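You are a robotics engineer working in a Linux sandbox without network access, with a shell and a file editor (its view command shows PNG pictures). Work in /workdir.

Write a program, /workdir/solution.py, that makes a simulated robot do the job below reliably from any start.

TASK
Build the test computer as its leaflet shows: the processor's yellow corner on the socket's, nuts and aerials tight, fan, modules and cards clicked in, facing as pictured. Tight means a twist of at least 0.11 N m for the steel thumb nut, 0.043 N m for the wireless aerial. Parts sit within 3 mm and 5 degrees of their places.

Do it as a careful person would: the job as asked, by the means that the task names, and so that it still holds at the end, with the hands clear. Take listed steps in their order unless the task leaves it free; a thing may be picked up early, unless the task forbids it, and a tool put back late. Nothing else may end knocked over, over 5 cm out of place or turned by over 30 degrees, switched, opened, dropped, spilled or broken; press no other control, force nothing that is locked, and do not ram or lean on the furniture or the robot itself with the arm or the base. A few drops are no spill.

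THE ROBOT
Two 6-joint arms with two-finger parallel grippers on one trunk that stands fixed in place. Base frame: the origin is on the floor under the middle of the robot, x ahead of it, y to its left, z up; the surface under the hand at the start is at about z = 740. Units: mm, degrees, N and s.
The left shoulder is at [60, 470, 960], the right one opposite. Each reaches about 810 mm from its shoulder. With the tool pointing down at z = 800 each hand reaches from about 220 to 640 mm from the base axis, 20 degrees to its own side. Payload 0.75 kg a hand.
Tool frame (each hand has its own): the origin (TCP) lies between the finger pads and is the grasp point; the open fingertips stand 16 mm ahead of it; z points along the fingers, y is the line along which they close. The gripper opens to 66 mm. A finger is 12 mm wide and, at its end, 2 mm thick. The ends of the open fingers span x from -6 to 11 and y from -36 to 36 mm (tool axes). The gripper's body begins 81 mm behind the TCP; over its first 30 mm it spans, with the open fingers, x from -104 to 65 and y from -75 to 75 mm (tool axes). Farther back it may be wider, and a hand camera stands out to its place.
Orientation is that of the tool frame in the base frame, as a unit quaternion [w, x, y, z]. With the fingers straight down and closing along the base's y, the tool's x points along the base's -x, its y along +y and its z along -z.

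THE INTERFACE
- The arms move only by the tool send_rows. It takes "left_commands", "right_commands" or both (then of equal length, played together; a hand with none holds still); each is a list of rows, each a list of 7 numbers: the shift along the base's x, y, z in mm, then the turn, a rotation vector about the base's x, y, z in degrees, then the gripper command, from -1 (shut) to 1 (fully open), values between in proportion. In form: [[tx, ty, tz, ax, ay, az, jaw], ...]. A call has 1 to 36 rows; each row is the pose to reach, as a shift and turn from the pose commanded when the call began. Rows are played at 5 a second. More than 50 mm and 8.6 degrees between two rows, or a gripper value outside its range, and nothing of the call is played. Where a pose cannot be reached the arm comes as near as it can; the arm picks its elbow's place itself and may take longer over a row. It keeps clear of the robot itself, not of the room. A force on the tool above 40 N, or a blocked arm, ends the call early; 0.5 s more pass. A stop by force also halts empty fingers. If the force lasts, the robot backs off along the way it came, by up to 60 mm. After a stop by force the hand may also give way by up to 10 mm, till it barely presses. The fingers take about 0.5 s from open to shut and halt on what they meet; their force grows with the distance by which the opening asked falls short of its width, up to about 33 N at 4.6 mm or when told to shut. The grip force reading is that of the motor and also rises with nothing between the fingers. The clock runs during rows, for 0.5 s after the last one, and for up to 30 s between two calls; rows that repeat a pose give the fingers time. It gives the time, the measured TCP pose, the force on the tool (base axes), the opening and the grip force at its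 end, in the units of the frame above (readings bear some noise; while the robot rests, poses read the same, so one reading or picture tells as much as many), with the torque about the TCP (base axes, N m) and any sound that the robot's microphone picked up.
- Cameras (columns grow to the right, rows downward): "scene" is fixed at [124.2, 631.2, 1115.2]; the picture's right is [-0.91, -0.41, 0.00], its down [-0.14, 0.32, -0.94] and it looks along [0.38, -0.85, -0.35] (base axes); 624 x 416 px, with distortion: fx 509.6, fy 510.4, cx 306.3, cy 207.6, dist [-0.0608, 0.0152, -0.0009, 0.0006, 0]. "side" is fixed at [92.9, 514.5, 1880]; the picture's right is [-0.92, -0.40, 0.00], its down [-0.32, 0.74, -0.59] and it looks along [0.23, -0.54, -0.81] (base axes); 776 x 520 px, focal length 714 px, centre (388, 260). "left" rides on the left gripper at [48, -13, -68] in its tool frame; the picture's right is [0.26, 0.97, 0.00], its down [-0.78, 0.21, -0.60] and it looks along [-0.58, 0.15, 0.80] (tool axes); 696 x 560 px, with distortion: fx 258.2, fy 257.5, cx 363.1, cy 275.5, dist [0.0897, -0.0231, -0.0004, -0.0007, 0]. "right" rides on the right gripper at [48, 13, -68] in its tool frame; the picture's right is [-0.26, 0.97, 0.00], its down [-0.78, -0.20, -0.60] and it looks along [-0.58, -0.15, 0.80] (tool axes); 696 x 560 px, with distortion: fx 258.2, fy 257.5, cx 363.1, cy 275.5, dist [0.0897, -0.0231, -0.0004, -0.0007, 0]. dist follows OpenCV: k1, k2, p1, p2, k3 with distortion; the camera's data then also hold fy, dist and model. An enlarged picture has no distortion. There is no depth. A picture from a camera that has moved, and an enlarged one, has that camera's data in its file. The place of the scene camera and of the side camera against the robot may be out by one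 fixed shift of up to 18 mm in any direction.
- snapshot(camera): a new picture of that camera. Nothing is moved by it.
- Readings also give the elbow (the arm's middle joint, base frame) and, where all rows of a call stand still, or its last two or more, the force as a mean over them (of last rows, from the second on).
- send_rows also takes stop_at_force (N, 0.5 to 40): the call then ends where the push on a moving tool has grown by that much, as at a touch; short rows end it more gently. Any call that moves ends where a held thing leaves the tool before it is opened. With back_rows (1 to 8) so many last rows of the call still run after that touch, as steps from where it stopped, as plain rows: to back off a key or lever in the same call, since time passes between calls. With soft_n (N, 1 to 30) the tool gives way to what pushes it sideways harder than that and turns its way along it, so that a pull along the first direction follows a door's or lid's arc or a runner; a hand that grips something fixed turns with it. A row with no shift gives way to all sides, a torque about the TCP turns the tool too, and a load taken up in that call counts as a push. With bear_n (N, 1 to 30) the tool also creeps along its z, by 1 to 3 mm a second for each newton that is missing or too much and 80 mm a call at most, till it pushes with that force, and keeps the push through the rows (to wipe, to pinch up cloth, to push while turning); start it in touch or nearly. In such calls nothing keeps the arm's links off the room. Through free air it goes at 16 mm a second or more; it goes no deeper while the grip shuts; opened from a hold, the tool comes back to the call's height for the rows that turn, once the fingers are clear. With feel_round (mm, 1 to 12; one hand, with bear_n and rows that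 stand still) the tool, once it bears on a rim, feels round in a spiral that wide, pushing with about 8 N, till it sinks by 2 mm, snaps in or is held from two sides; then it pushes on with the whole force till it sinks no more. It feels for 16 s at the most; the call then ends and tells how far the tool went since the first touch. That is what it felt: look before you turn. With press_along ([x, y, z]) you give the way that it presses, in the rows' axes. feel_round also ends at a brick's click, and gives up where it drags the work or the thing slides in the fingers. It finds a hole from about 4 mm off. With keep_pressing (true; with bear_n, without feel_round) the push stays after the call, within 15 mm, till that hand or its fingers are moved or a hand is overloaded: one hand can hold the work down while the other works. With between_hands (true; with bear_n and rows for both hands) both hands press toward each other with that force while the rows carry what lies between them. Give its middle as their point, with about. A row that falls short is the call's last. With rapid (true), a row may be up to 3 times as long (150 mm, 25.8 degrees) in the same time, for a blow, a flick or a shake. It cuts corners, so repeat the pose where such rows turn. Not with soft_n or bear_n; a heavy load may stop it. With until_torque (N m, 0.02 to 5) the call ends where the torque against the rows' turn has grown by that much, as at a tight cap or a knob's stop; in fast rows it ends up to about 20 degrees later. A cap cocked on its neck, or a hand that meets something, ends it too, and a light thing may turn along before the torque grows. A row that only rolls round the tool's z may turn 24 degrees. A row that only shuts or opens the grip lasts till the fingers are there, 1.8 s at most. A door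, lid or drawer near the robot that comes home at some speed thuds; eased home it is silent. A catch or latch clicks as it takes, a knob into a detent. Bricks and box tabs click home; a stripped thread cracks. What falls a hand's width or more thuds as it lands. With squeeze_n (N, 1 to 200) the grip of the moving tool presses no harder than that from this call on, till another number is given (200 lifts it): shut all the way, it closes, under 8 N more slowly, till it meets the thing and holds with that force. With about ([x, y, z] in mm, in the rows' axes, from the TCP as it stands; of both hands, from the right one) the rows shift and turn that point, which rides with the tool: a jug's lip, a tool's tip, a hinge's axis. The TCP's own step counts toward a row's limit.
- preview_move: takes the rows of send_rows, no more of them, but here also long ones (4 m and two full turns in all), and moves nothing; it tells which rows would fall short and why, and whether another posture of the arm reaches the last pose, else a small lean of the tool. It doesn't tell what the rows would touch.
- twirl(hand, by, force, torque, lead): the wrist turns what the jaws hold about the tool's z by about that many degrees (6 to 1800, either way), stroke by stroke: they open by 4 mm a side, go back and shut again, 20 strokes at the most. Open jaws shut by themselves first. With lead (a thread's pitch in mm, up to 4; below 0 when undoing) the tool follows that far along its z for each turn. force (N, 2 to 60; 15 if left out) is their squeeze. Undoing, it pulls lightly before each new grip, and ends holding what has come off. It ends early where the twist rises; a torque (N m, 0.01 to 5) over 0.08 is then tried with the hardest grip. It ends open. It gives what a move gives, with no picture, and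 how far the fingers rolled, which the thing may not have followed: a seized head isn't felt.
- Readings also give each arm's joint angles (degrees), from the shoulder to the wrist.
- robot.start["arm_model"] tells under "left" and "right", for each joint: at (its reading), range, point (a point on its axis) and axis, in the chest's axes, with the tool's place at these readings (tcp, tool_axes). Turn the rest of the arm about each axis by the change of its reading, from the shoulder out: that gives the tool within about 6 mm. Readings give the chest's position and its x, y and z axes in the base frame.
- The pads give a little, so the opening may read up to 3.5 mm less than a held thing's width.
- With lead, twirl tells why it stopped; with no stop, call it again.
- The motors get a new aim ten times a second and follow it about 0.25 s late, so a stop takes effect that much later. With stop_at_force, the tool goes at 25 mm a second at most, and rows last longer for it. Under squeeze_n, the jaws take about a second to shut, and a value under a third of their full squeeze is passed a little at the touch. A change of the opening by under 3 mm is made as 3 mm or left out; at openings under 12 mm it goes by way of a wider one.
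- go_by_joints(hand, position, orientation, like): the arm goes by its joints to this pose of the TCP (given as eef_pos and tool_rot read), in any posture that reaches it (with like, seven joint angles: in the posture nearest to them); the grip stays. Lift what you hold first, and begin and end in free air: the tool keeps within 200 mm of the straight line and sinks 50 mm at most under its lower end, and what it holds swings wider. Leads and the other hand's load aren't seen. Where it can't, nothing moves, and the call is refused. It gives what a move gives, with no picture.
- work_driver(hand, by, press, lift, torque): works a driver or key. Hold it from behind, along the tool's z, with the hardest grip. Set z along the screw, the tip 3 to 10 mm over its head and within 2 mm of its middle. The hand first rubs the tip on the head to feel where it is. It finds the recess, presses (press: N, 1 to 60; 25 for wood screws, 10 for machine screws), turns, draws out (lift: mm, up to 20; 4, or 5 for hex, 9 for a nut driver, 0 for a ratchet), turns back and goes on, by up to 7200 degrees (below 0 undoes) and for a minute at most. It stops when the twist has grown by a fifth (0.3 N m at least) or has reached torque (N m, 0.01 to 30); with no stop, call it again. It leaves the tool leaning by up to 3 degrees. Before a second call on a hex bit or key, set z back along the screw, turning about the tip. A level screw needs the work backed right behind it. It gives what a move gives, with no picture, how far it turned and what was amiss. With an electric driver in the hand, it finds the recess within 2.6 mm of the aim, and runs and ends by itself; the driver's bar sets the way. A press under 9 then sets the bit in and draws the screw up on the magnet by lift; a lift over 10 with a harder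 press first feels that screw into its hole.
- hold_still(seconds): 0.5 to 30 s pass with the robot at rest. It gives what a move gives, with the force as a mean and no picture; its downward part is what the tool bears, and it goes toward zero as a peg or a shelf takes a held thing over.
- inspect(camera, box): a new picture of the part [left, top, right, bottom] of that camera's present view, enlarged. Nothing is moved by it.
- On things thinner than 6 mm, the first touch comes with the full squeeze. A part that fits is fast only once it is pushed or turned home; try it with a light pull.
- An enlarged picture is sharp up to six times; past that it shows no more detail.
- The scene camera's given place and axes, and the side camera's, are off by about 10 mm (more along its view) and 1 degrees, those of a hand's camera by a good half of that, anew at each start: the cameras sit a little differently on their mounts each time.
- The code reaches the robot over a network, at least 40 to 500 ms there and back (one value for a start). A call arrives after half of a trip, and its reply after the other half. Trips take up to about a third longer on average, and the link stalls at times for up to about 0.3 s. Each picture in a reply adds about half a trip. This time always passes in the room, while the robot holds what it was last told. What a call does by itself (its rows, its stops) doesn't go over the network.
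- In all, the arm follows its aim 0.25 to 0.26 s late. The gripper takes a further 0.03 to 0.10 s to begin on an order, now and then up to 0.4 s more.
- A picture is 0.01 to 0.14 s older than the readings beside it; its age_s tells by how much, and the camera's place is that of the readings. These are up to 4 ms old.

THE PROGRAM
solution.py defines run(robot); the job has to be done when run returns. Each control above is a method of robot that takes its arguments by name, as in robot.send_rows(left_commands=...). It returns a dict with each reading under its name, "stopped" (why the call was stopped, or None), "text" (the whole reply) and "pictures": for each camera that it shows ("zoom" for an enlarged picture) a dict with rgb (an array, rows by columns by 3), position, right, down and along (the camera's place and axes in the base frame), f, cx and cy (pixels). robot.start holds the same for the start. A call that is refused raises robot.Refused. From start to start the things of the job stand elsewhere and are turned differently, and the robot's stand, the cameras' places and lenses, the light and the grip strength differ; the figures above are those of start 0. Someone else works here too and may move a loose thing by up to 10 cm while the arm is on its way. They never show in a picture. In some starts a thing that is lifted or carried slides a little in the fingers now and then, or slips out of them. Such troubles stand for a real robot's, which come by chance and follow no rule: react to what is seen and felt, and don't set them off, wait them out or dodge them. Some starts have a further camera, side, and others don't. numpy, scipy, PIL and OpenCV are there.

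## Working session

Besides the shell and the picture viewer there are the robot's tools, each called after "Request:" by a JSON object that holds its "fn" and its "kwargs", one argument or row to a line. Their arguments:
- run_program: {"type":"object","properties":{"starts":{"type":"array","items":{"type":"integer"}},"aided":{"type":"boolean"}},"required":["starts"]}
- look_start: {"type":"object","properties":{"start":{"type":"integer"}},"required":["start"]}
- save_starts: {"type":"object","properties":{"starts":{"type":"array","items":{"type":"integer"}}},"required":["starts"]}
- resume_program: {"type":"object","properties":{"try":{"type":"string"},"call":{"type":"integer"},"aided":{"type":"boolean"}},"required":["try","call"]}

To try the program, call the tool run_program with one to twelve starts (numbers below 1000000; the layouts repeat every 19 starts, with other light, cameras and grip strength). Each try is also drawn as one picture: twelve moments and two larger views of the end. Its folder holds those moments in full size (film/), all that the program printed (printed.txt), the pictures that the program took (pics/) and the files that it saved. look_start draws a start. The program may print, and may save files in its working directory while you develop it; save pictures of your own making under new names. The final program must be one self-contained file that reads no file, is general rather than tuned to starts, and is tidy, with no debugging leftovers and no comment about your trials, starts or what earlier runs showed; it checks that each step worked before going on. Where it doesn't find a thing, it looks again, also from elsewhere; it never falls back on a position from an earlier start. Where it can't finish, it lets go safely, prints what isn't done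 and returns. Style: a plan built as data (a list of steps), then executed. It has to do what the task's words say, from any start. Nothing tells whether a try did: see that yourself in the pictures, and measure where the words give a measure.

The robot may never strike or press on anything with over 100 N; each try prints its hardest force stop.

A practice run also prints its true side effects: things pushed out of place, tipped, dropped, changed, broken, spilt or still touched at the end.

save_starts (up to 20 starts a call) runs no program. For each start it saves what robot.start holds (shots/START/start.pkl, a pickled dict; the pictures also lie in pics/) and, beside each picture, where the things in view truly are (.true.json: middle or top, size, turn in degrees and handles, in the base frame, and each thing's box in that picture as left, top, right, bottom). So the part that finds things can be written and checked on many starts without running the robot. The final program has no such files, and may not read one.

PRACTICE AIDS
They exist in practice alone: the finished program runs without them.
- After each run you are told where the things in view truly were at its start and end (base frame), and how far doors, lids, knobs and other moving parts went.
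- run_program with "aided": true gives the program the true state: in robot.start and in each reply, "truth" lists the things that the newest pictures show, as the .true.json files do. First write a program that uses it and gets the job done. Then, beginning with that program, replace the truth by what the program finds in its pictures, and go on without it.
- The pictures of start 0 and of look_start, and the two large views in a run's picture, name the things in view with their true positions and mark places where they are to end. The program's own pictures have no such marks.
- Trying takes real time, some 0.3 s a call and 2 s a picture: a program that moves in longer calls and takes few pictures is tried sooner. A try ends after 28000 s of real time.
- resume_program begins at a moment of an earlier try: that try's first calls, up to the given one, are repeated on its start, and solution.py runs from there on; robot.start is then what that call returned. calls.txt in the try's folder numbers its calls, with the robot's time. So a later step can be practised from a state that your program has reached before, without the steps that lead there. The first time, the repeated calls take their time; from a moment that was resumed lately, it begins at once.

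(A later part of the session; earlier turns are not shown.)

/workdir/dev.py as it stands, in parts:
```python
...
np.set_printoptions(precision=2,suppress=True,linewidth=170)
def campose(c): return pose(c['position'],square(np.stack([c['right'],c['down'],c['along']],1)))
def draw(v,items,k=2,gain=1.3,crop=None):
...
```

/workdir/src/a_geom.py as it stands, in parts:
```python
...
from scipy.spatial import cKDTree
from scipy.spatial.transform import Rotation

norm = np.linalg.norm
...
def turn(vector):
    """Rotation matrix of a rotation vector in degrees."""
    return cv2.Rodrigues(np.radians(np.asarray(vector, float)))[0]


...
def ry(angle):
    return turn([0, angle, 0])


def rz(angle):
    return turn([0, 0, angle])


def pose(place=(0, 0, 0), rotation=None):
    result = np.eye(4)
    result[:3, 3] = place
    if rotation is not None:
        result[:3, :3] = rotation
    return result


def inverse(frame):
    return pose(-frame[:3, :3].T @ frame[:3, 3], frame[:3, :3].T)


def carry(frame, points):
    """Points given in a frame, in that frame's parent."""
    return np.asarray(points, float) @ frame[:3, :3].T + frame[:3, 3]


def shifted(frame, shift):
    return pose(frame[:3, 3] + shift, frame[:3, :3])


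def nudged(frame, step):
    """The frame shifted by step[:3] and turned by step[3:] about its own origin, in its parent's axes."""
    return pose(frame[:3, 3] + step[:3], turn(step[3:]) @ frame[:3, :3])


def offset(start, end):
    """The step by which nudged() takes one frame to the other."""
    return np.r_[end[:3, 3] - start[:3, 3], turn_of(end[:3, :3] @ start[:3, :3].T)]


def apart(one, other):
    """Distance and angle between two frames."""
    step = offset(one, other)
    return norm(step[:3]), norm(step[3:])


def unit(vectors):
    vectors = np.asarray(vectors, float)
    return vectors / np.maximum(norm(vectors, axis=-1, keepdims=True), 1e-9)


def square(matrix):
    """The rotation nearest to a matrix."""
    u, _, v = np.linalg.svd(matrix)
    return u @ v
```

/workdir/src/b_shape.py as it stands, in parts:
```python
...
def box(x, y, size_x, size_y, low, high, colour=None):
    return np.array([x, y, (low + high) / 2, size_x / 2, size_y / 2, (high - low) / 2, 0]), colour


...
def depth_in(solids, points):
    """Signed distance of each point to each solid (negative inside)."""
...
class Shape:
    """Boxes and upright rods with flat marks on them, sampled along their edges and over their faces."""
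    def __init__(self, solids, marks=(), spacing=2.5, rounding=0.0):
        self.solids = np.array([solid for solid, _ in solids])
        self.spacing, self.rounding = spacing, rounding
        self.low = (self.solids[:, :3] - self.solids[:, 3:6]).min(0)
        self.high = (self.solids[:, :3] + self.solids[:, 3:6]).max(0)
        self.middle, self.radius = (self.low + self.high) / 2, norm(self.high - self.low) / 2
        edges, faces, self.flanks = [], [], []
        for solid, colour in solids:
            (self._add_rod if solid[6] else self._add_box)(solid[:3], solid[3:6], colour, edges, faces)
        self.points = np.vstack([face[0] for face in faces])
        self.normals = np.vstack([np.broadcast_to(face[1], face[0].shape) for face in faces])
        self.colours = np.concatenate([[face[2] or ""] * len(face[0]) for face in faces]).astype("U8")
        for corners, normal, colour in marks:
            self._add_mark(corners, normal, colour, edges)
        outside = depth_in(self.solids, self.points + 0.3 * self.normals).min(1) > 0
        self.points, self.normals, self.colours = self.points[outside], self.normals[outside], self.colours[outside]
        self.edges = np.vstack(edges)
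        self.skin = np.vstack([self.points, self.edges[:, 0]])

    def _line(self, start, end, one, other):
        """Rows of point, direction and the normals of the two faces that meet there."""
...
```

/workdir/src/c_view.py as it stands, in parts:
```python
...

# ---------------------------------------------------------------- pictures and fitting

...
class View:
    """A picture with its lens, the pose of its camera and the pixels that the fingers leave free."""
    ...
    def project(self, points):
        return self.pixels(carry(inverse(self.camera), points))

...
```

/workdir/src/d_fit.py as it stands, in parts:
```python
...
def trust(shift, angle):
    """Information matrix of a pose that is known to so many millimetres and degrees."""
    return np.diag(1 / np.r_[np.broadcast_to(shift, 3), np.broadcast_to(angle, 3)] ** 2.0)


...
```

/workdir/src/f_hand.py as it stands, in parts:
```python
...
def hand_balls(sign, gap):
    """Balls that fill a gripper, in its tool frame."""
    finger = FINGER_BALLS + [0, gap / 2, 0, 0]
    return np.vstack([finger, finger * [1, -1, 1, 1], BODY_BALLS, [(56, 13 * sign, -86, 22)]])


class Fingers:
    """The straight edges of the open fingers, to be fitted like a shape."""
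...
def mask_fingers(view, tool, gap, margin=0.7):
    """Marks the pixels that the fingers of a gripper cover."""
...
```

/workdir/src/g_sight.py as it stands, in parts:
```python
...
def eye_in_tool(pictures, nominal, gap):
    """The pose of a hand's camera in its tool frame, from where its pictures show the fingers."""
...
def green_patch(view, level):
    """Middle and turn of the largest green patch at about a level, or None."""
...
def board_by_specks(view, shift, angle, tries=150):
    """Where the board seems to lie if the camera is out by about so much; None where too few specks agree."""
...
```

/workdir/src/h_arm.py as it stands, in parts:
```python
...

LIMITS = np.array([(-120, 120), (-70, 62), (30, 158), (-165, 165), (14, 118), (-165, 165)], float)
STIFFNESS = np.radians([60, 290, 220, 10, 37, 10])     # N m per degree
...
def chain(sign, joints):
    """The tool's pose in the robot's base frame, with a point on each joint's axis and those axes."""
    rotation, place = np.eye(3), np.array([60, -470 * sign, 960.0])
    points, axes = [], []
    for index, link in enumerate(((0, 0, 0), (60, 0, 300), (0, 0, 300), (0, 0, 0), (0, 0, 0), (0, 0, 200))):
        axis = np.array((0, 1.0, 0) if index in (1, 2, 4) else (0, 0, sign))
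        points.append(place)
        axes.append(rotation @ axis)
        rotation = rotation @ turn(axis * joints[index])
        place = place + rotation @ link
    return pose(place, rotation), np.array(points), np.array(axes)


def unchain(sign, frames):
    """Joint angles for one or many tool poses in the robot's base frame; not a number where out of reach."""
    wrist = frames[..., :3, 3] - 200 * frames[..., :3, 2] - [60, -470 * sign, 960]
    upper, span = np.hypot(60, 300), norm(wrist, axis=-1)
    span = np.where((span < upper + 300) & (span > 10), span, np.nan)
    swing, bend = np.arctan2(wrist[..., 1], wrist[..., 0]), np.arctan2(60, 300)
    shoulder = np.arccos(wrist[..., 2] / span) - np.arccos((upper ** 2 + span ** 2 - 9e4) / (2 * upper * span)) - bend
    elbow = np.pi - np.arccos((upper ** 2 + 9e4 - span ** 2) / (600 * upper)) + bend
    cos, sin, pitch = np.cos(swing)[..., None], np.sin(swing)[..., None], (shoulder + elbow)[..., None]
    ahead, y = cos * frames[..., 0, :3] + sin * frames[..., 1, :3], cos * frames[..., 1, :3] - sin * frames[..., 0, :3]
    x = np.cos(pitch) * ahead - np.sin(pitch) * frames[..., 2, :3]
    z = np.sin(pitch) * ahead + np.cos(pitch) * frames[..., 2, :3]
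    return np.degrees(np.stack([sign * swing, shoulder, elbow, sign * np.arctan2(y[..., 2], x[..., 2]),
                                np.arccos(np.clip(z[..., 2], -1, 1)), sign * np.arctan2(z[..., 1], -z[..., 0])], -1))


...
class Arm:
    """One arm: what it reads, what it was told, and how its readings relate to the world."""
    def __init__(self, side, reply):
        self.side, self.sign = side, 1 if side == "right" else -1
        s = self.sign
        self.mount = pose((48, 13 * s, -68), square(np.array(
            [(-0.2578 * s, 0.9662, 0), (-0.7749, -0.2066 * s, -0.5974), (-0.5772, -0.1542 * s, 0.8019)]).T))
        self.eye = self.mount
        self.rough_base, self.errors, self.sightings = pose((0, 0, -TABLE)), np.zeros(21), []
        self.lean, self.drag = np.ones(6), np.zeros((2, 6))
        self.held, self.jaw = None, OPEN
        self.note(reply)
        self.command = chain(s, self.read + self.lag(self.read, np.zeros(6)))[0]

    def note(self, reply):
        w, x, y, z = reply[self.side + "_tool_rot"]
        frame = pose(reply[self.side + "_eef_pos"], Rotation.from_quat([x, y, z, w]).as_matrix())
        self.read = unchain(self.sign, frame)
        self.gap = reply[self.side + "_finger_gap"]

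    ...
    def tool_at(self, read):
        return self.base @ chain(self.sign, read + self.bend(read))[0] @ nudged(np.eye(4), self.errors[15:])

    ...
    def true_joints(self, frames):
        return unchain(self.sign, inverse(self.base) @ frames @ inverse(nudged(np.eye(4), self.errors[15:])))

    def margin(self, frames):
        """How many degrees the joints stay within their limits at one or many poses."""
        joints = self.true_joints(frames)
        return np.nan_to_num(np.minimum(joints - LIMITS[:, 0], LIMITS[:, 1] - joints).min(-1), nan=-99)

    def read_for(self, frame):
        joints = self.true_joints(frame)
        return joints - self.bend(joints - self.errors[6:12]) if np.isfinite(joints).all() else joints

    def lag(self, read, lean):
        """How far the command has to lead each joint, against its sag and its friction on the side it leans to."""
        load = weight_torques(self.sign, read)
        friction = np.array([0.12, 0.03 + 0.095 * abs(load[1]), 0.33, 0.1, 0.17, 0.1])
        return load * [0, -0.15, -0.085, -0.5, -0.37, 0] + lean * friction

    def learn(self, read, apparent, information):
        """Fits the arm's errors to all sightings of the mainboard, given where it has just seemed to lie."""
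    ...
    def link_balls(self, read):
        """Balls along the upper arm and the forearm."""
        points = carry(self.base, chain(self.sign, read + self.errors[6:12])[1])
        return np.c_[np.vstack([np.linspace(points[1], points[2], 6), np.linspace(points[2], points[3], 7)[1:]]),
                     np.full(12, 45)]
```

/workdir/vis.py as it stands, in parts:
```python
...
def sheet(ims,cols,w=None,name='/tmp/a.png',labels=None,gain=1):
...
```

View /tmp/a.png

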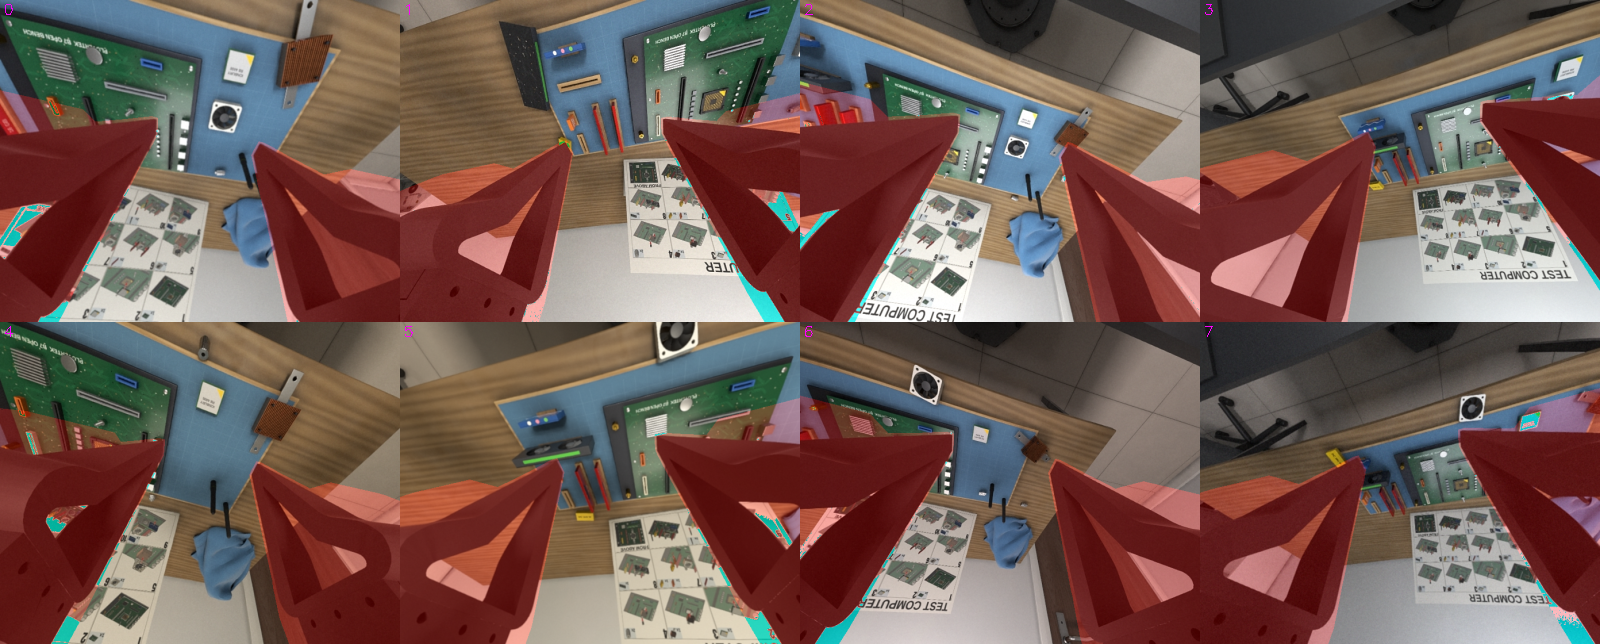

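```bash
cd /workdir; cat > src/i_cell.py <<'E'
from h_arm import *


# ---------------------------------------------------------------- moving among the things

class Setback(Exception):
    """A step did not go as planned; the message says how."""


class Thing:
    """Something on the table, with its pose where that is known."""

    def __init__(self, name, shape, frame=None):
        self.name, self.shape, self.frame = name, shape, frame


def carry_balls(frames, balls):
    """Balls given in one or many frames, in the world."""
    middles = balls[:, :3] @ np.swapaxes(frames[..., :3, :3], -1, -2) + frames[..., None, :3, 3]
    return np.concatenate([middles, np.broadcast_to(balls[:, 3:], (*middles.shape[:-1], 1))], -1)


def ball_gap(balls, others):
    """The least distance from each set of balls to some other balls."""
    large = balls[..., balls.reshape(-1, *balls.shape[-2:])[0, :, 3] > 0, :]
    gaps = cdist(large.reshape(-1, 4)[:, :3], others[:, :3]) - others[:, 3]
    return (gaps.min(1).reshape(large.shape[:-1]) - large[..., 3]).min(-1)


def between(start, end, count):
    """Poses evenly along the straight way from one pose to another, the last included."""
    step = offset(start, end)
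    return [nudged(start, step * share) for share in np.arange(1, count + 1) / count]


def facing(direction, roll=0):
    """Orientation of a tool that points in a direction, its camera toward the robot's back and then rolled."""
    tip = np.cross([0, 0, -1.0], direction)
    angle = np.degrees(np.arctan2(norm(tip), -direction[2]))
    return turn(unit(tip) * angle) @ rz(roll) @ ry(180)


class Cell:
    """The robot and what it knows of the table."""

    def __init__(self, robot):
        self.robot = robot
        self.arms = [Arm(side, robot.start) for side in ("left", "right")]
        self.things, self.heard = [], ""

    def other(self, arm):
        return self.arms[1 - self.arms.index(arm)]

    def call(self, control, **arguments):
        reply = getattr(self.robot, control)(**arguments)
        for arm in self.arms:
            arm.note(reply)
            if arm.held and arm.held.holder is arm:
                arm.held.frame = arm.tool @ arm.in_hand
        self.heard += reply["text"]
        return reply

    def room(self, balls, skip=()):
        """How far each ball is from the table and from the things that lie on it, up to 30 mm."""
        flat = balls.reshape(-1, 4)
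        room = np.minimum(flat[:, 2] - flat[:, 3], 30)
        for thing in self.things:
            if thing.frame is None or thing in skip or any(arm.held is thing for arm in self.arms):
                continue
            shape = thing.shape
            top = carry(thing.frame, shape.corners)[:, 2].max()
            near = np.nonzero(flat[:, 2] - flat[:, 3] - top < room)[0]
            local = carry(inverse(thing.frame), flat[near, :3])
            close = norm(local - np.clip(local, shape.low, shape.high), axis=1) - flat[near, 3] < room[near]
            near, local = near[close], local[close]
            for part in range(0, len(near), 8000):
                some = near[part:part + 8000]
                room[some] = np.minimum(room[some], depth_in(shape.solids, local[part:part + 8000]).min(1) - flat[some, 3])
        return room.reshape(balls.shape[:-1])

    def load_balls(self, arm, gap=None):
        """Balls that fill a gripper and what it holds, in its tool frame."""
        balls = hand_balls(arm.sign, arm.gap if gap is None else gap)
        return np.vstack([balls, carry_balls(arm.in_hand, arm.held.shape.balls)]) if arm.held else balls

    def arm_balls(self, arm):
        return np.vstack([carry_balls(arm.tool, self.load_balls(arm)), arm.link_balls(arm.read)])

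    def send(self, arm, reads, gaps=None, forces=None, leans=None, **options):
        """Plays joint readings to be reached, one a row, with the jaws' openings and the force to push with."""
        poses, last = [], arm.read
        for index, read in enumerate(reads):
            arm.lean = np.where(np.abs(read - last) > 0.03, np.sign(read - last), arm.lean)
            aim, last = read + arm.lag(read, arm.lean) + arm.drag[(arm.lean > 0) * 1, np.arange(6)], read
            if forces is not None:
                aim = aim + forces[index] / STIFFNESS
            poses.append(chain(arm.sign, aim)[0])
        gaps = [arm.jaw] * len(poses) if gaps is None else gaps
        rows, last = [], arm.command
        for frame, gap in zip(poses, gaps):
            distance, angle = apart(last, frame)
            rows += [(step, gap) for step in between(last, frame, int(max(distance / 48, angle / 8.3)) + 1)]
            last = frame
        while rows:
            count = next((index for index, (frame, _) in enumerate(rows[:36]) if apart(arm.command, frame)[1] > 160), 36)
            batch, rows = rows[:count], rows[count:]
            commands = [[*offset(arm.command, frame), float(np.clip(gap / 33 - 1, -1, 1))] for frame, gap in batch]
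            reply = self.call("send_rows", **{arm.side + "_commands": commands}, **options)
            arm.command, arm.jaw = batch[-1]
            if reply["stopped"]:
                arm.command = chain(arm.sign, arm.read + arm.lag(arm.read, np.zeros(6)))[0]
                raise Setback(f"the {arm.side} arm was stopped: {reply['stopped']}")
        return reply

    def line(self, arm, frame, pace=12, settle=1):
        """Moves the tool straight to a pose, by so many millimetres a row."""
        distance, angle = apart(arm.tool, frame)
        reads = [arm.read_for(step) for step in between(arm.tool, frame, int(max(distance, 4 * angle) / pace) + 1)]
        if not np.isfinite(reads).all():
            raise Setback(f"the {arm.side} arm does not reach")
        return self.send(arm, reads + reads[-1:] * settle)

    def settle(self, arm, frame, within=0.35, tries=5):
        """Brings the tool to a pose in free air, learning the joints' friction from each miss."""
        goal = arm.read_for(frame)
        for _ in range(tries):
            distance, angle = apart(arm.tool, frame)
            if distance < within and angle < 1.5 * within:
                break
            self.line(arm, frame)
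            arm.drag[(arm.lean > 0) * 1, np.arange(6)] += np.clip(goal - arm.read, -0.4, 0.4) * [0.6, 0.7, 0.7, 0.3, 0.3, 0.3]
        return apart(arm.tool, frame)[0]

    def way_room(self, arm, start, end):
        """The room along a way that is straight in the joints, less what a moving arm needs."""
        count = int(np.abs((end - start) * [1, 1, 0.8, 0.4, 0.4, 0.3]).max() / 1.5) + 2
        reads = np.linspace(start, end, count)
        base, bend = arm.base, arm.bend((start + end) / 2)
        tools = np.array([base @ chain(arm.sign, read + bend)[0] for read in reads])
        balls = carry_balls(tools, self.load_balls(arm))
        room = self.room(balls).min(1)
        links = np.array([arm.link_balls(read) for read in reads[::3]])
        others = self.arm_balls(self.other(arm))
        others = others[others[:, 3] > 4]
        room = np.minimum(room, ball_gap(balls[:, balls[0, :, 3] > 4], others) - 5)
        room[::3] = np.minimum(room[::3], ball_gap(links, others) - 5)
        return room, np.minimum(norm(tools[:, :3, 3] - tools[0, :3, 3], axis=1),
                                norm(tools[:, :3, 3] - tools[-1, :3, 3], axis=1))

    def way_is_free(self, arm, start, end):
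        room, from_ends = self.way_room(arm, start, end)
        return (room > np.minimum(min(room[0], room[-1]) - 1.5 + 0.25 * from_ends, 16)).all()

    def raised(self, arm, read, height):
        """The posture that lifts the tool by a height, drawn toward the shoulder as far as its reach needs."""
        tool = arm.tool_at(read)
        inward = unit((carry(arm.base, [60, -470 * arm.sign, 960]) - tool[:3, 3]) * [1, 1, 0])
        for draw in (0, 20, 50, 100):
            frame = shifted(tool, draw * inward + [0, 0, height])
            if arm.margin(frame) > -4:
                return arm.read_for(frame)
        return read - np.array([0, 0.12, 0, 0, 0, 0]) * height

    def route(self, arm, goal):
        """Postures by which an arm gets to a posture without touching anything, or None."""
        known = {}

        def free(start, end):
            key = start.tobytes() + end.tobytes()
            if key not in known:
                known[key] = self.way_is_free(arm, start, end)
            return known[key]
        heights = sorted(itertools.product((0, 40, 90, 160), repeat=2), key=sum)
        for by_way_of in ([], [arm.rest]):
            for up, down in heights:
                way = ([arm.read] + [self.raised(arm, arm.read, up)] * (up > 0) + by_way_of
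                       + [self.raised(arm, goal, down)] * (down > 0) + [goal])
                if all(free(start, end) for start, end in zip(way, way[1:])):
                    return way
        return None

    def go(self, arm, goal):
        """Takes an arm to a posture through free air, moving the other arm aside if need be."""
        way = self.route(arm, goal) if np.isfinite(goal).all() else None
        other = self.other(arm)
        if way is None and np.abs(other.read - other.rest).max() > 5:
            self.follow(other, self.route(other, other.rest))
            way = self.route(arm, goal) if np.isfinite(goal).all() else None
        self.follow(arm, way)

    def follow(self, arm, way):
        if way is None:
            raise Setback(f"no free way for the {arm.side} arm")
        reads = []
        for start, end in zip(way, way[1:]):
            sweep = np.abs((end - start) * [10, 10, 8, 5, 5, 4.5]).max()
            count = int(sweep / (26 if arm.held else 36)) + 2
            share = np.arange(1, count + 1) / count
            reads += list(start + np.outer(share - 0.09 * np.sin(2 * np.pi * share), end - start))
        self.send(arm, reads + reads[-1:])

    def travel(self, arm, frame):
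        self.go(arm, arm.read_for(frame))

    def jaws(self, arm, gap, **options):
        """Opens or shuts a gripper where it stands."""
        commands = [[0.0] * 6 + [float(np.clip(gap / 33 - 1, -1, 1))]] * 2
        arm.jaw = gap
        return self.call("send_rows", **{arm.side + "_commands": commands}, **options)

    # ------------------------------------------------------------ looking

    def view_of(self, arm, picture):
        """A hand camera's picture, placed in the world, and the joint readings that it was taken at."""
        camera = pose(picture["position"], square(np.stack([picture[axis] for axis in ("right", "down", "along")], 1)))
        read = unchain(arm.sign, camera @ inverse(arm.mount))
        view = View(picture, arm.tool_at(read) @ arm.eye)
        view.arm, view.read, view.picture = arm, read, picture
        mask_fingers(view, arm.tool_at(read), arm.gap)
        other = self.other(arm)
        balls = np.vstack([carry_balls(other.tool, BODY_BALLS), other.link_balls(other.read)])
        for *middle, radius in carry_balls(inverse(view.camera), balls):
            if middle[2] > 0.5 * norm(middle):
                cv2.circle(view.free, view.pixels(np.array(middle)).astype(int).tolist(),
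                           int(view.focal[0] * radius / middle[2]), 0, -1)
        mask_fingers(view, other.tool, other.gap, 1.5)
        return view

    def look(self, arm, doubt=(2, 0.3)):
        """Takes a picture; where the mainboard shows in it, the arm's errors are learnt from that."""
        view = self.view_of(arm, self.robot.snapshot(camera=arm.side)["pictures"][arm.side])
        found = board_by_specks(view, *doubt, tries=int(20 + 60 * doubt[1]))
        view.anchored = found is not None and found[1] >= 14
        view.found = found
        if view.anchored:
            arm.learn(view.read, found[0], found[2])
            view.camera = inverse(found[0]) @ view.camera
        return view

    def zoom(self, view, points, margin=8):
        """An enlarged picture of some points from where a view was taken; None if they lie outside it."""
        pixels = view.project(points)
        low, high = np.maximum(pixels.min(0) - margin, 0), np.minimum(pixels.max(0) + margin, view.size - 1)
        if (high <= low).any():
            return None
        half = max(((high - low) / view.size).max(), 1 / 6) * (view.size - 1) / 2
        middle = np.clip((low + high) / 2, half, view.size - 1 - half)
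        corners = np.r_[middle - half, middle + half].round().astype(int).tolist()
        close = self.view_of(view.arm, self.robot.inspect(camera=view.arm.side, box=corners)["pictures"]["zoom"])
        close.camera = view.camera @ inverse(view.arm.tool_at(view.read) @ view.arm.eye) @ close.camera
        return close
E
python3 - <<'E'
s=open('/workdir/src/a_geom.py').read()
s=s.replace("from scipy.spatial.transform","from scipy.spatial.distance import cdist\nfrom scipy.spatial.transform")
open('/workdir/src/a_geom.py','w').write(s)
s=open('/workdir/src/b_shape.py').read()
s=s.replace("        edges, faces, self.flanks = [], [], []","        self.corners = np.array(list(itertools.product(*zip(self.low, self.high))))\n        edges, faces, self.flanks = [], [], []")
s=s.replace("        self.skin = np.vstack([self.points, self.edges[:, 0]])","""        self.skin = np.vstack([self.points, self.edges[:, 0]])
        cells = np.unique((self.skin // 7).astype(int), axis=0, return_index=True)[1]
        self.balls = np.c_[self.skin[cells], np.full(len(cells), 4.5)]""")
open('/workdir/src/b_shape.py','w').write(s)
s=open('/workdir/src/h_arm.py').read()
s=s.replace("        self.held, self.jaw = None, OPEN\n","        self.held, self.in_hand, self.jaw = None, None, OPEN\n        self.rest = np.array([5, -32, 118, 0, 85, 5.0])\n")
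open('/workdir/src/h_arm.py','w').write(s)
E
cat > src/j_survey.py <<'E'
from i_cell import *


# ---------------------------------------------------------------- the first look round

def leaflet_shape():
    """The room behind the tray in which the leaflet leans."""
    return Shape([box(290 + 0.35 * low, 0, 240 - 0.7 * low, 480, low, low + 27) for low in range(0, 270, 27)], spacing=60)


def viewpoints(cell, arm, target, distance, steepness=(0, 15, 30, 45), rolls=(-60, -30, 0, 30, 60), room=15):
    """Tool poses, within reach and clear of everything, from which a point shows ahead of the fingers."""
    directions = [rz(heading) @ ry(-tilt) @ [0, 0, -1.0] for tilt in steepness
                  for heading in (range(0, 360, 30) if tilt else [0])]
    ahead = pose(-(arm.eye[:3, 3] + distance * unit([-0.12, 0, 1])))
    frames = np.array([pose(target, facing(direction, roll + 30 * arm.sign)) @ ahead
                       for direction in directions for roll in rolls])
    frames = frames[arm.margin(frames) > 2]
    if len(frames):
        frames = frames[cell.room(carry_balls(frames, cell.load_balls(arm))).min(1) > room]
    return frames


def effort(arm, frames):
    """About how far an arm has to go to each pose."""
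    return norm((arm.true_joints(frames) - arm.read) * [10, 10, 8, 4, 4, 3], axis=-1)


def find_mainboard(cell, arm):
    """Finds the mainboard for one arm, and its camera's place on the gripper."""
    pictures = [cell.robot.start["pictures"][arm.side]]
    for x, y, height in ((330, 110, 270), (390, 40, 300), (300, 220, 330), (420, 160, 330), (270, 30, 260)):
        on_table = arm.base @ pose((x, -y * arm.sign, TABLE + height), facing(rz(25 * arm.sign) @ ry(-28) @ [0, 0, -1], 0))
        if arm.margin(on_table) < 0:
            continue
        cell.travel(arm, on_table)
        pictures.append(cell.robot.snapshot(camera=arm.side)["pictures"][arm.side])
        arm.eye, support = eye_in_tool(pictures[-3:], arm.mount, arm.gap)
        view = cell.view_of(arm, pictures[-1])
        patch_found = green_patch(view, PCB)
        if support < 0.4 or patch_found is None:
            continue
        middle, angle = patch_found
        for quarter in (0, 90, -90, 180):
            board = pose((*middle, 0), rz(angle + quarter)) @ pose((0, -15, 0))
            guess = cell.view_of(arm, pictures[-1])
            guess.camera = inverse(board) @ view.camera
            found = board_by_specks(guess, 30, 3, tries=250)
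            if found and found[1] >= 14:
                arm.rough_base = inverse(board) @ arm.rough_base
                arm.learn(guess.read, found[0], found[2])
                return
    raise Setback(f"the {arm.side} hand does not see the mainboard")


def calibrate(cell, arm):
    """Looks at the mainboard from several sides, to learn the arm's errors."""
    views, seen = [], [arm.read]
    for index, (x, y) in enumerate(((-40, 40), (30, 0), (-40, -30), (0, 70), (-50, 10), (20, 50), (-20, -20)) * 2):
        if len(arm.sightings) >= 7:
            break
        frames = viewpoints(cell, arm, (x, 15 - y * arm.sign, PCB), (230, 270)[index % 2], (0, 20, 38), room=25)
        if not len(frames):
            continue
        novelty = cdist(arm.true_joints(frames) * [3, 2, 1.5, 1, 1, 0.7], np.array(seen) * [3, 2, 1.5, 1, 1, 0.7]).min(1)
        cell.travel(arm, frames[np.argmax(np.minimum(novelty, 45 + 12 * len(seen)) - 0.05 * effort(arm, frames))])
        seen.append(arm.read)
        views.append(cell.look(arm, (14, 2) if len(arm.sightings) < 3 else (5, 0.7)))
    if len(arm.sightings) < 4:
        raise Setback(f"the {arm.side} hand sees too little of the mainboard")
    arm.eye = refine_eye([view.picture for view in views], arm.eye, arm.gap)
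    return views


def refine_eye(pictures, eye, gap):
    frame, _, _ = fit(Fingers(gap), np.eye(4), [View(picture, eye) for picture in pictures], (0.3, 0.15),
                      (np.eye(4), trust(2, 0.5)))
    return inverse(frame) @ eye
E
cat > solution.py <<'E'
import sys,pickle,time;sys.path[:0]=['/workdir/src','/workdir']
from j_survey import *
np.set_printoptions(precision=2,suppress=True,linewidth=170)
def run(robot):
    cell=Cell(robot);t=time.time()
    for arm in cell.arms: cell.go(arm,arm.rest)
    for arm in cell.arms:
        cell.things=[]
        find_mainboard(cell,arm);print('found',arm.base[:3,3],time.process_time())
        o=cell.other(arm)
        if not o.sightings:o.rough_base=arm.base
        cell.things=[Thing('room',Shape([box(0,0,600,1000,0,115)],spacing=100),np.eye(4)),Thing('leaflet',leaflet_shape(),np.eye(4))]
        e0=arm.eye
        vs=calibrate(cell,arm);print(arm.errors,offset(e0,arm.eye),time.process_time())
        for v in vs: print(v.found and (v.found[1],offset(np.eye(4),v.found[0]),offset(v.camera,arm.tool_at(v.read)@arm.eye)))
        rng=np.random.default_rng(0);T=arm.tool
        for k in range(8):
            G=nudged(T,rng.normal(size=6)*[1,1,1,.3,.3,.3]*(1 if k%2 else 6));T=G
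            out=[]
            for i in range(5):
                out.append(cell.settle(arm,G,tries=1))
                if k<3:print('  ',arm.read_for(G)-arm.read,arm.lean)
            print(np.array(out),apart(arm.tool,G)[1])
        print(arm.drag)
        for k in range(3):
            r0=arm.read;cell.jaws(arm,66);v=cell.look(arm);print('still',arm.read-r0,v.read-arm.read,offset(arm.tool,arm.tool_at(v.read)))
        cell.go(arm,arm.rest)
E
```

```text
(no output)
```

Request:
{"fn": "run_program", "kwargs": {
  "starts": [13]
}}

```text
start 13: the program crashed; ended at 108 s after 71 calls; force stops 0; side effects: none; picture: runs/012_start13/film.png
truly, at the start (base frame, mm): processor middle [420.0, 130.0, 765.0], turned -90.0 degrees; copper heat sink middle [423.0, 282.0, 766.0], turned 155.0 degrees; steel thumb nut middle [623.0, 170.0, 760.0], turned 177.0 degrees; steel thumb nut middle [652.0, 333.0, 748.0], turned 85.0 degrees; cooler fan middle [354.0, 6.0, 755.0], turned -100.0 degrees; red memory stick middle [595.0, -255.0, 773.0], turned -90.0 degrees; red memory stick middle [595.0, -300.0, 773.0], turned -90.0 degrees; yellow power module middle [387.0, -386.0, 759.0], turned -174.0 degrees; orange drive module middle [550.0, -365.0, 778.0], turned -90.0 degrees; graphics card middle [475.0, -322.0, 787.0], turned -90.0 degrees; blue sound card middle [415.0, -322.0, 780.0], turned -90.0 degrees; wireless aerial middle [640.0, 250.0, 803.0], turned -90.0 degrees; wireless aerial middle [585.0, 195.0, 803.0], turned -90.0 degrees; test bench mainboard middle [540.0, -70.0, 774.0], turned -90.0 degrees; computer parts board middle [525.0, -70.0, 751.0], turned -90.0 degrees
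truly, at the end (base frame, mm): processor middle [420.0, 130.0, 765.0], turned -90.0 degrees; copper heat sink middle [423.0, 282.0, 766.0], turned 155.0 degrees; steel thumb nut middle [623.0, 170.0, 760.0], turned 177.0 degrees; steel thumb nut middle [652.0, 333.0, 748.0], turned 85.0 degrees; cooler fan middle [354.0, 6.0, 755.0], turned -100.0 degrees; red memory stick middle [595.0, -255.0, 773.0], turned -90.0 degrees; red memory stick middle [595.0, -300.0, 773.0], turned -90.0 degrees; yellow power module middle [387.0, -386.0, 759.0], turned -174.0 degrees; orange drive module middle [550.0, -365.0, 778.0], turned -90.0 degrees; graphics card middle [475.0, -322.0, 787.0], turned -90.0 degrees; blue sound card middle [415.0, -322.0, 780.0], turned -90.0 degrees; wireless aerial middle [640.0, 250.0, 803.0], turned -90.0 degrees; wireless aerial middle [585.0, 195.0, 803.0], turned -90.0 degrees; test bench mainboard middle [540.0, -70.0, 774.0], turned -90.0 degrees; computer parts board middle [525.0, -70.0, 751.0], turned -90.0 degrees
ay([ 0.04,  0.3 ,  0.03,  0.03, -0.02, -0.02]), array([ 0.01,  0.08,  0.1 ,  0.01, -0.  , -0.01]))
   [-0.09 -0.21  0.33 -0.02  0.02 -0.14] [ 1. -1.  1. -1. -1.  1.]
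   [ 0.01 -0.18  0.23  0.04 -0.07 -0.19] [-1. -1.  1. -1. -1. -1.]
   [-0.03  0.05 -0.03  0.07  0.08 -0.18] [-1. -1.  1.  1. -1. -1.]
   [-0.03  0.05 -0.03  0.07  0.08 -0.18] [-1. -1.  1.  1. -1. -1.]
   [-0.03  0.05 -0.03  0.07  0.08 -0.18] [-1. -1.  1.  1. -1. -1.]
[1.34 0.83 0.27 0.27 0.27] 0.1516351275983114
   [-0.02  0.06 -1.2  -0.02  0.6   0.5 ] [-1.  1.  1.  1. -1. -1.]
   [ 0.02 -0.26 -0.22 -0.15 -0.02 -0.09] [-1.  1. -1.  1.  1.  1.]
   [ 0.1   0.    0.26 -0.   -0.21  0.  ] [-1. -1. -1. -1.  1. -1.]
   [ 0.09  0.29 -0.41  0.04  0.18  0.24] [ 1. -1.  1. -1. -1. -1.]
   [-0.09  0.34 -0.5   0.06  0.32  0.11] [ 1.  1. -1.  1.  1.  1.]
[6.67 3.92 1.8  1.42 1.02] 0.20019317696332725
   [-0.1  -0.35  0.6   0.18 -0.32 -0.32] [ 1. -1.  1.  1. -1. -1.]
   [-0.11 -0.31  0.58  0.19 -0.34 -0.34] [-1. -1.  1.  1. -1. -1.]
   [-0.04  0.03  0.39  0.14 -0.26 -0.27] [-1. -1.  1.  1. -1. -1.]
   [-0.06  0.12  0.09  0.16 -0.32 -0.25] [-1. -1.  1.  1. -1. -1.]
   [-0.06 -0.23 -0.72 -0.23  0.54 -0.02] [-1.  1.  1.  1. -1. -1.]
[1.31 1.21 2.36 1.6  6.27] 0.6572716625263155
[3.86 3.96 1.97 1.11 1.43] 0.19951706389312207
[1.1  1.2  0.56 3.29 1.94] 0.225591370194119
[1.34 0.85 2.17 2.3  1.93] 0.36190088449127156
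[2.42 0.88 1.32 1.03 0.98] 0.3306609278540209
[1.43 1.85 0.63 2.08 2.18] 0.24885211677841795
[[-0.02 -0.01  0.1   0.05  0.04 -0.16]
 [-0.06 -0.17  0.09  0.1  -0.14 -0.23]]
still [-0.01  0.04 -0.08 -0.02  0.04  0.03] [ 0.02  0.19 -0.32 -0.05  0.19 -0.01] [ 0.35 -0.46 -0.18  0.03 -0.   -0.15]
still [ 0.01  0.02 -0.07 -0.02  0.04  0.05] [ 0.01  0.21 -0.33 -0.03  0.17 -0.05] [ 0.46 -0.49 -0.25  0.01 -0.02 -0.15]
still [-0.01  0.04 -0.08 -0.02  0.04  0.03] [ 0.01  0.18 -0.28  0.    0.13 -0.09] [ 0.37 -0.5  -0.23 -0.01 -0.04 -0.16]
Traceback (most recent call last):
  File "solution.py", line 9, in run
    find_mainboard(cell,arm);print('found',arm.base[:3,3],time.process_time())
    ~~~~~~~~~~~~~~^^^^^^^^^^
  File "/workdir/src/j_survey.py", line 53, in find_mainboard
    raise Setback(f"the {arm.side} hand does not see the mainboard")
i_cell.Setback: the right hand does not see the mainboard
```

```bash
cd /workdir; head -c 2500 runs/012_start13/printed.txt; python3 - <<'E'
s=open('/workdir/src/h_arm.py').read()
s=s.replace("(60, 0, 300), (0, 0, 300), (0, 0, 0), (0, 0, 0), (0, 0, 200))","(OFFSET, 0, 300), (0, 0, 300), (0, 0, 0), (0, 0, 0), (0, 0, HAND))").replace("- 200 * frames","- HAND * frames").replace("np.hypot(60, 300)","np.hypot(OFFSET, 300)").replace("np.arctan2(60, 300)","np.arctan2(OFFSET, 300)")
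s=s.replace("LIMITS = ","OFFSET, HAND = 59.55, 199.74\nLIMITS = ")
open('/workdir/src/h_arm.py','w').write(s)
E
cat > solution.py <<'E'
import sys,pickle,time;sys.path[:0]=['/workdir/src','/workdir']
from j_survey import *
def run(robot):
    cell=Cell(robot);log=[]
    for arm in cell.arms: cell.go(arm,arm.rest)
    arm=cell.arms[1]
    for q0 in ([42,45,45,0,60,10.],[30,5,95,20,70,0.]):
        q=np.array(q0);cell.go(arm,q);C=arm.command;q=unchain(1,C)
        def cmd(q,n=2,tag=''):
            nonlocal C
            N=chain(1,q)[0];r=cell.call('send_rows',right_commands=[[*offset(C,N),1]]*n);C=N;arm.command=N
            log.append((tag,q.copy(),r))
        for j,st,n in ((1,.2,14),(2,.15,10),(4,.15,7),(0,.08,7),(3,.15,6)):
            for sg in (-1,1):
                for k in range(n):
                    q[j]+=sg*st;cmd(q,tag=j)
        for k in range(4):cmd(q,5,'hold')
    pickle.dump(log,open('/workdir/data/ramp.pkl','wb'))
E
```

```text
found [-533.39   66.65 -742.65] 0.99329414
[-19.87   2.26  -0.57  -0.02   0.13  -0.54   0.19  -0.29   0.26  -1.67   0.01   2.02   0.01  -0.03  -0.01   0.35  -0.47   0.05   0.03   0.01  -0.01] [-0.   -0.    0.03  0.    0.   -0.  ] 1.66039715
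(46, array([ 6.94,  4.52,  1.7 ,  0.03, -0.2 ,  0.39]), array([-0.01,  0.16, -0.28, -0.03, -0.05, -0.02]))
(74, array([-0.02,  0.79, -0.99,  0.02,  0.08,  0.12]), array([-0.01, -0.04, -0.19, -0.02,  0.02,  0.  ]))
(74, array([-0.17, -0.28,  0.5 ,  0.05,  0.  ,  0.01]), array([-0.2 ,  0.05,  0.04,  0.  , -0.01,  0.03]))
(43, array([-0.01, -0.16,  0.3 ,  0.02,  0.03, -0.02]), array([ 0.17, -0.1 ,  0.19,  0.01,  0.03, -0.02]))
(73, array([ 0.25, -0.16, -0.07,  0.02,  0.08, -0.02]), array([ 0.3 , -0.1 ,  0.01,  0.01,  0.03, -0.01]))
(48, array([ 0.04,  0.3 ,  0.03,  0.03, -0.02, -0.02]), array([ 0.01,  0.08,  0.1 ,  0.01, -0.  , -0.01]))
   [-0.09 -0.21  0.33 -0.02  0.02 -0.14] [ 1. -1.  1. -1. -1.  1.]
   [ 0.01 -0.18  0.23  0.04 -0.07 -0.19] [-1. -1.  1. -1. -1. -1.]
   [-0.03  0.05 -0.03  0.07  0.08 -0.18] [-1. -1.  1.  1. -1. -1.]
   [-0.03  0.05 -0.03  0.07  0.08 -0.18] [-1. -1.  1.  1. -1. -1.]
   [-0.03  0.05 -0.03  0.07  0.08 -0.18] [-1. -1.  1.  1. -1. -1.]
[1.34 0.83 0.27 0.27 0.27] 0.1516351275983114
   [-0.02  0.06 -1.2  -0.02  0.6   0.5 ] [-1.  1.  1.  1. -1. -1.]
   [ 0.02 -0.26 -0.22 -0.15 -0.02 -0.09] [-1.  1. -1.  1.  1.  1.]
   [ 0.1   0.    0.26 -0.   -0.21  0.  ] [-1. -1. -1. -1.  1. -1.]
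   [ 0.09  0.29 -0.41  0.04  0.18  0.24] [ 1. -1.  1. -1. -1. -1.]
   [-0.09  0.34 -0.5   0.06  0.32  0.11] [ 1.  1. -1.  1.  1.  1.]
[6.67 3.92 1.8  1.42 1.02] 0.20019317696332725
   [-0.1  -0.35  0.6   0.18 -0.32 -0.32] [ 1. -1.  1.  1. -1. -1.]
   [-0.11 -0.31  0.58  0.19 -0.34 -0.34] [-1. -1.  1.  1. -1. -1.]
   [-0.04  0.03  0.39  0.14 -0.26 -0.27] [-1. -1.  1.  1. -1. -1.]
   [-0.06  0.12  0.09  0.16 -0.32 -0.25] [-1. -1.  1.  1. -1. -1.]
   [-0.06 -0.23 -0.72 -0.23  0.54 -0.02] [-1.  1.  1.  1. -1. -1.]
[1.31 1.21 2.36 1.6  6.27] 0.6572716625263155
[3.86 3.96 1.97 1.11 1.43] 0.19951706389312207
[1.1  1.2  0.56 3.29 1.94] 0.225591370194119
[1.34 0.85 2.17 2.3  1.93] 0.36190088449127156
[2.42 0.88 1.32 1.03 0.98] 0.3306609278540209
[1.43 1.85 0.63 2.08 2.18] 0.24885211677841795
[[-0.02 -0.01  0.1   0.05  0.04 -0.16]
 [-0.06 -0.17  0.09  0.1  -0.14 -0.23]]
still [-0.01  0.04 -0.08 -0.02  0.04  0.03] [ 0.02  0.19 -0.32 -0.05  0.19 -0.01] [ 0.35 -0.46 -0.18  0.03 -0.   -0.15]
still [ 0.01  0.02 -0.07 -0.02  0.04  0.05
```

Request:
{"fn": "run_program", "kwargs": {
  "starts": [13]
}}

```text
start 13: the program ran to its end; ended at 221 s after 188 calls; force stops 0; side effects: none; picture: runs/013_start13/film.png
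truly, at the start (base frame, mm): processor middle [420.0, 130.0, 765.0], turned -90.0 degrees; copper heat sink middle [423.0, 282.0, 766.0], turned 155.0 degrees; steel thumb nut middle [623.0, 170.0, 760.0], turned 177.0 degrees; steel thumb nut middle [652.0, 333.0, 748.0], turned 85.0 degrees; cooler fan middle [354.0, 6.0, 755.0], turned -100.0 degrees; red memory stick middle [595.0, -255.0, 773.0], turned -90.0 degrees; red memory stick middle [595.0, -300.0, 773.0], turned -90.0 degrees; yellow power module middle [387.0, -386.0, 759.0], turned -174.0 degrees; orange drive module middle [550.0, -365.0, 778.0], turned -90.0 degrees; graphics card middle [475.0, -322.0, 787.0], turned -90.0 degrees; blue sound card middle [415.0, -322.0, 780.0], turned -90.0 degrees; wireless aerial middle [640.0, 250.0, 803.0], turned -90.0 degrees; wireless aerial middle [585.0, 195.0, 803.0], turned -90.0 degrees; test bench mainboard middle [540.0, -70.0, 774.0], turned -90.0 degrees; computer parts board middle [525.0, -70.0, 751.0], turned -90.0 degrees
truly, at the end (base frame, mm): processor middle [420.0, 130.0, 765.0], turned -90.0 degrees; copper heat sink middle [423.0, 282.0, 766.0], turned 155.0 degrees; steel thumb nut middle [623.0, 170.0, 760.0], turned 177.0 degrees; steel thumb nut middle [652.0, 333.0, 748.0], turned 85.0 degrees; cooler fan middle [354.0, 6.0, 755.0], turned -100.0 degrees; red memory stick middle [595.0, -255.0, 773.0], turned -90.0 degrees; red memory stick middle [595.0, -300.0, 773.0], turned -90.0 degrees; yellow power module middle [387.0, -386.0, 759.0], turned -174.0 degrees; orange drive module middle [550.0, -365.0, 778.0], turned -90.0 degrees; graphics card middle [475.0, -322.0, 787.0], turned -90.0 degrees; blue sound card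 middle [415.0, -322.0, 780.0], turned -90.0 degrees; wireless aerial middle [640.0, 250.0, 803.0], turned -90.0 degrees; wireless aerial middle [585.0, 195.0, 803.0], turned -90.0 degrees; test bench mainboard middle [540.0, -70.0, 774.0], turned -90.0 degrees; computer parts board middle [525.0, -70.0, 751.0], turned -90.0 degrees
```

```bash
cd /workdir; cat > /tmp/f.py <<'E'
from dev import *
from h_arm import *
import kin
import matplotlib
E
cat > /tmp/f.py <<'E'
from dev import *
from h_arm import *
import kin
L=pickle.load(open('data/ramp.pkl','rb'))
Q=np.array([l[1] for l in L]);M=np.array([np.delete(l[2]['right_joint angles'],2) for l in L]);I=np.array([unchain(1,kin.read(l[2],'right')) for l in L])
n=len(L)//2;im=np.full((1200,1700,3),255,np.uint8)
for p in (0,1):
  for j in range(6):
    s=slice(p*n,p*n+n);ref=Q[s,j][0]
    for y in (-1,0,1):cv2.line(im,(p*850,100+200*j-int(y*40)),(p*850+830,100+200*j-int(y*40)),(220,220,220))
    k=30 if j==1 else 40 if j==2 else 80
    for A,c in ((Q,(0,0,0)),(M,(255,0,0)),(I,(0,0,255))):
        cv2.polylines(im,[np.c_[p*850+np.arange(n)*9,70+200*j-(A[s,j]-ref)*k].astype(np.int32)],False,c,1,cv2.LINE_AA)
sheet([im],1)
print(np.std([offset(chain(1,m)[0],kin.read(l[2],'right')) for m,l in zip(M,L)],0))
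E
./py /tmp/f.py
```

```text
[0.22 0.2  0.37 0.05 0.05 0.06]
```

View /tmp/a.png

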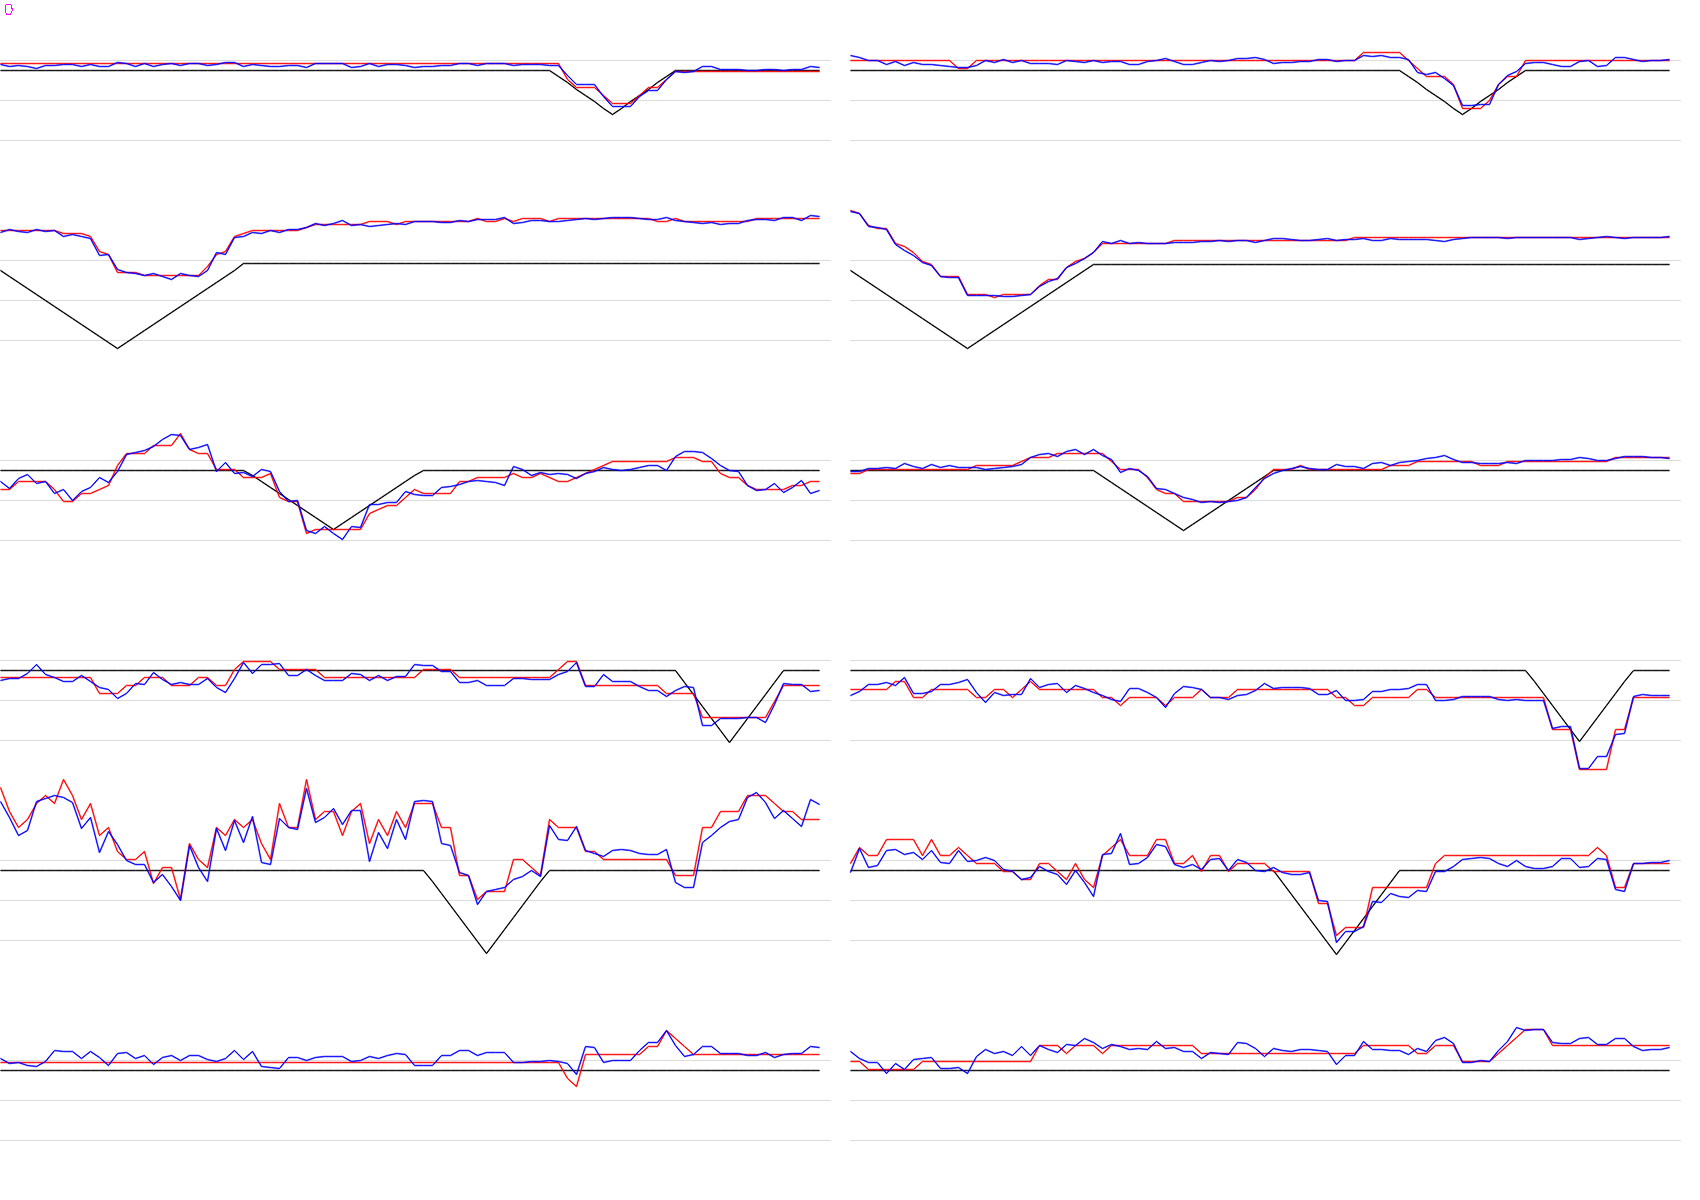

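```bash
cd /workdir; python3 - <<'E'
s=open('solution.py').read()
s=s.replace("right_commands=[[*offset(C,N),1]]*n)","right_commands=[[*offset(C,N@pose((0,0,0),rz(a))),1] for a in (1.2,-1.2,0)])")
open('solution.py','w').write(s)
E
```

```text
(no output)
```

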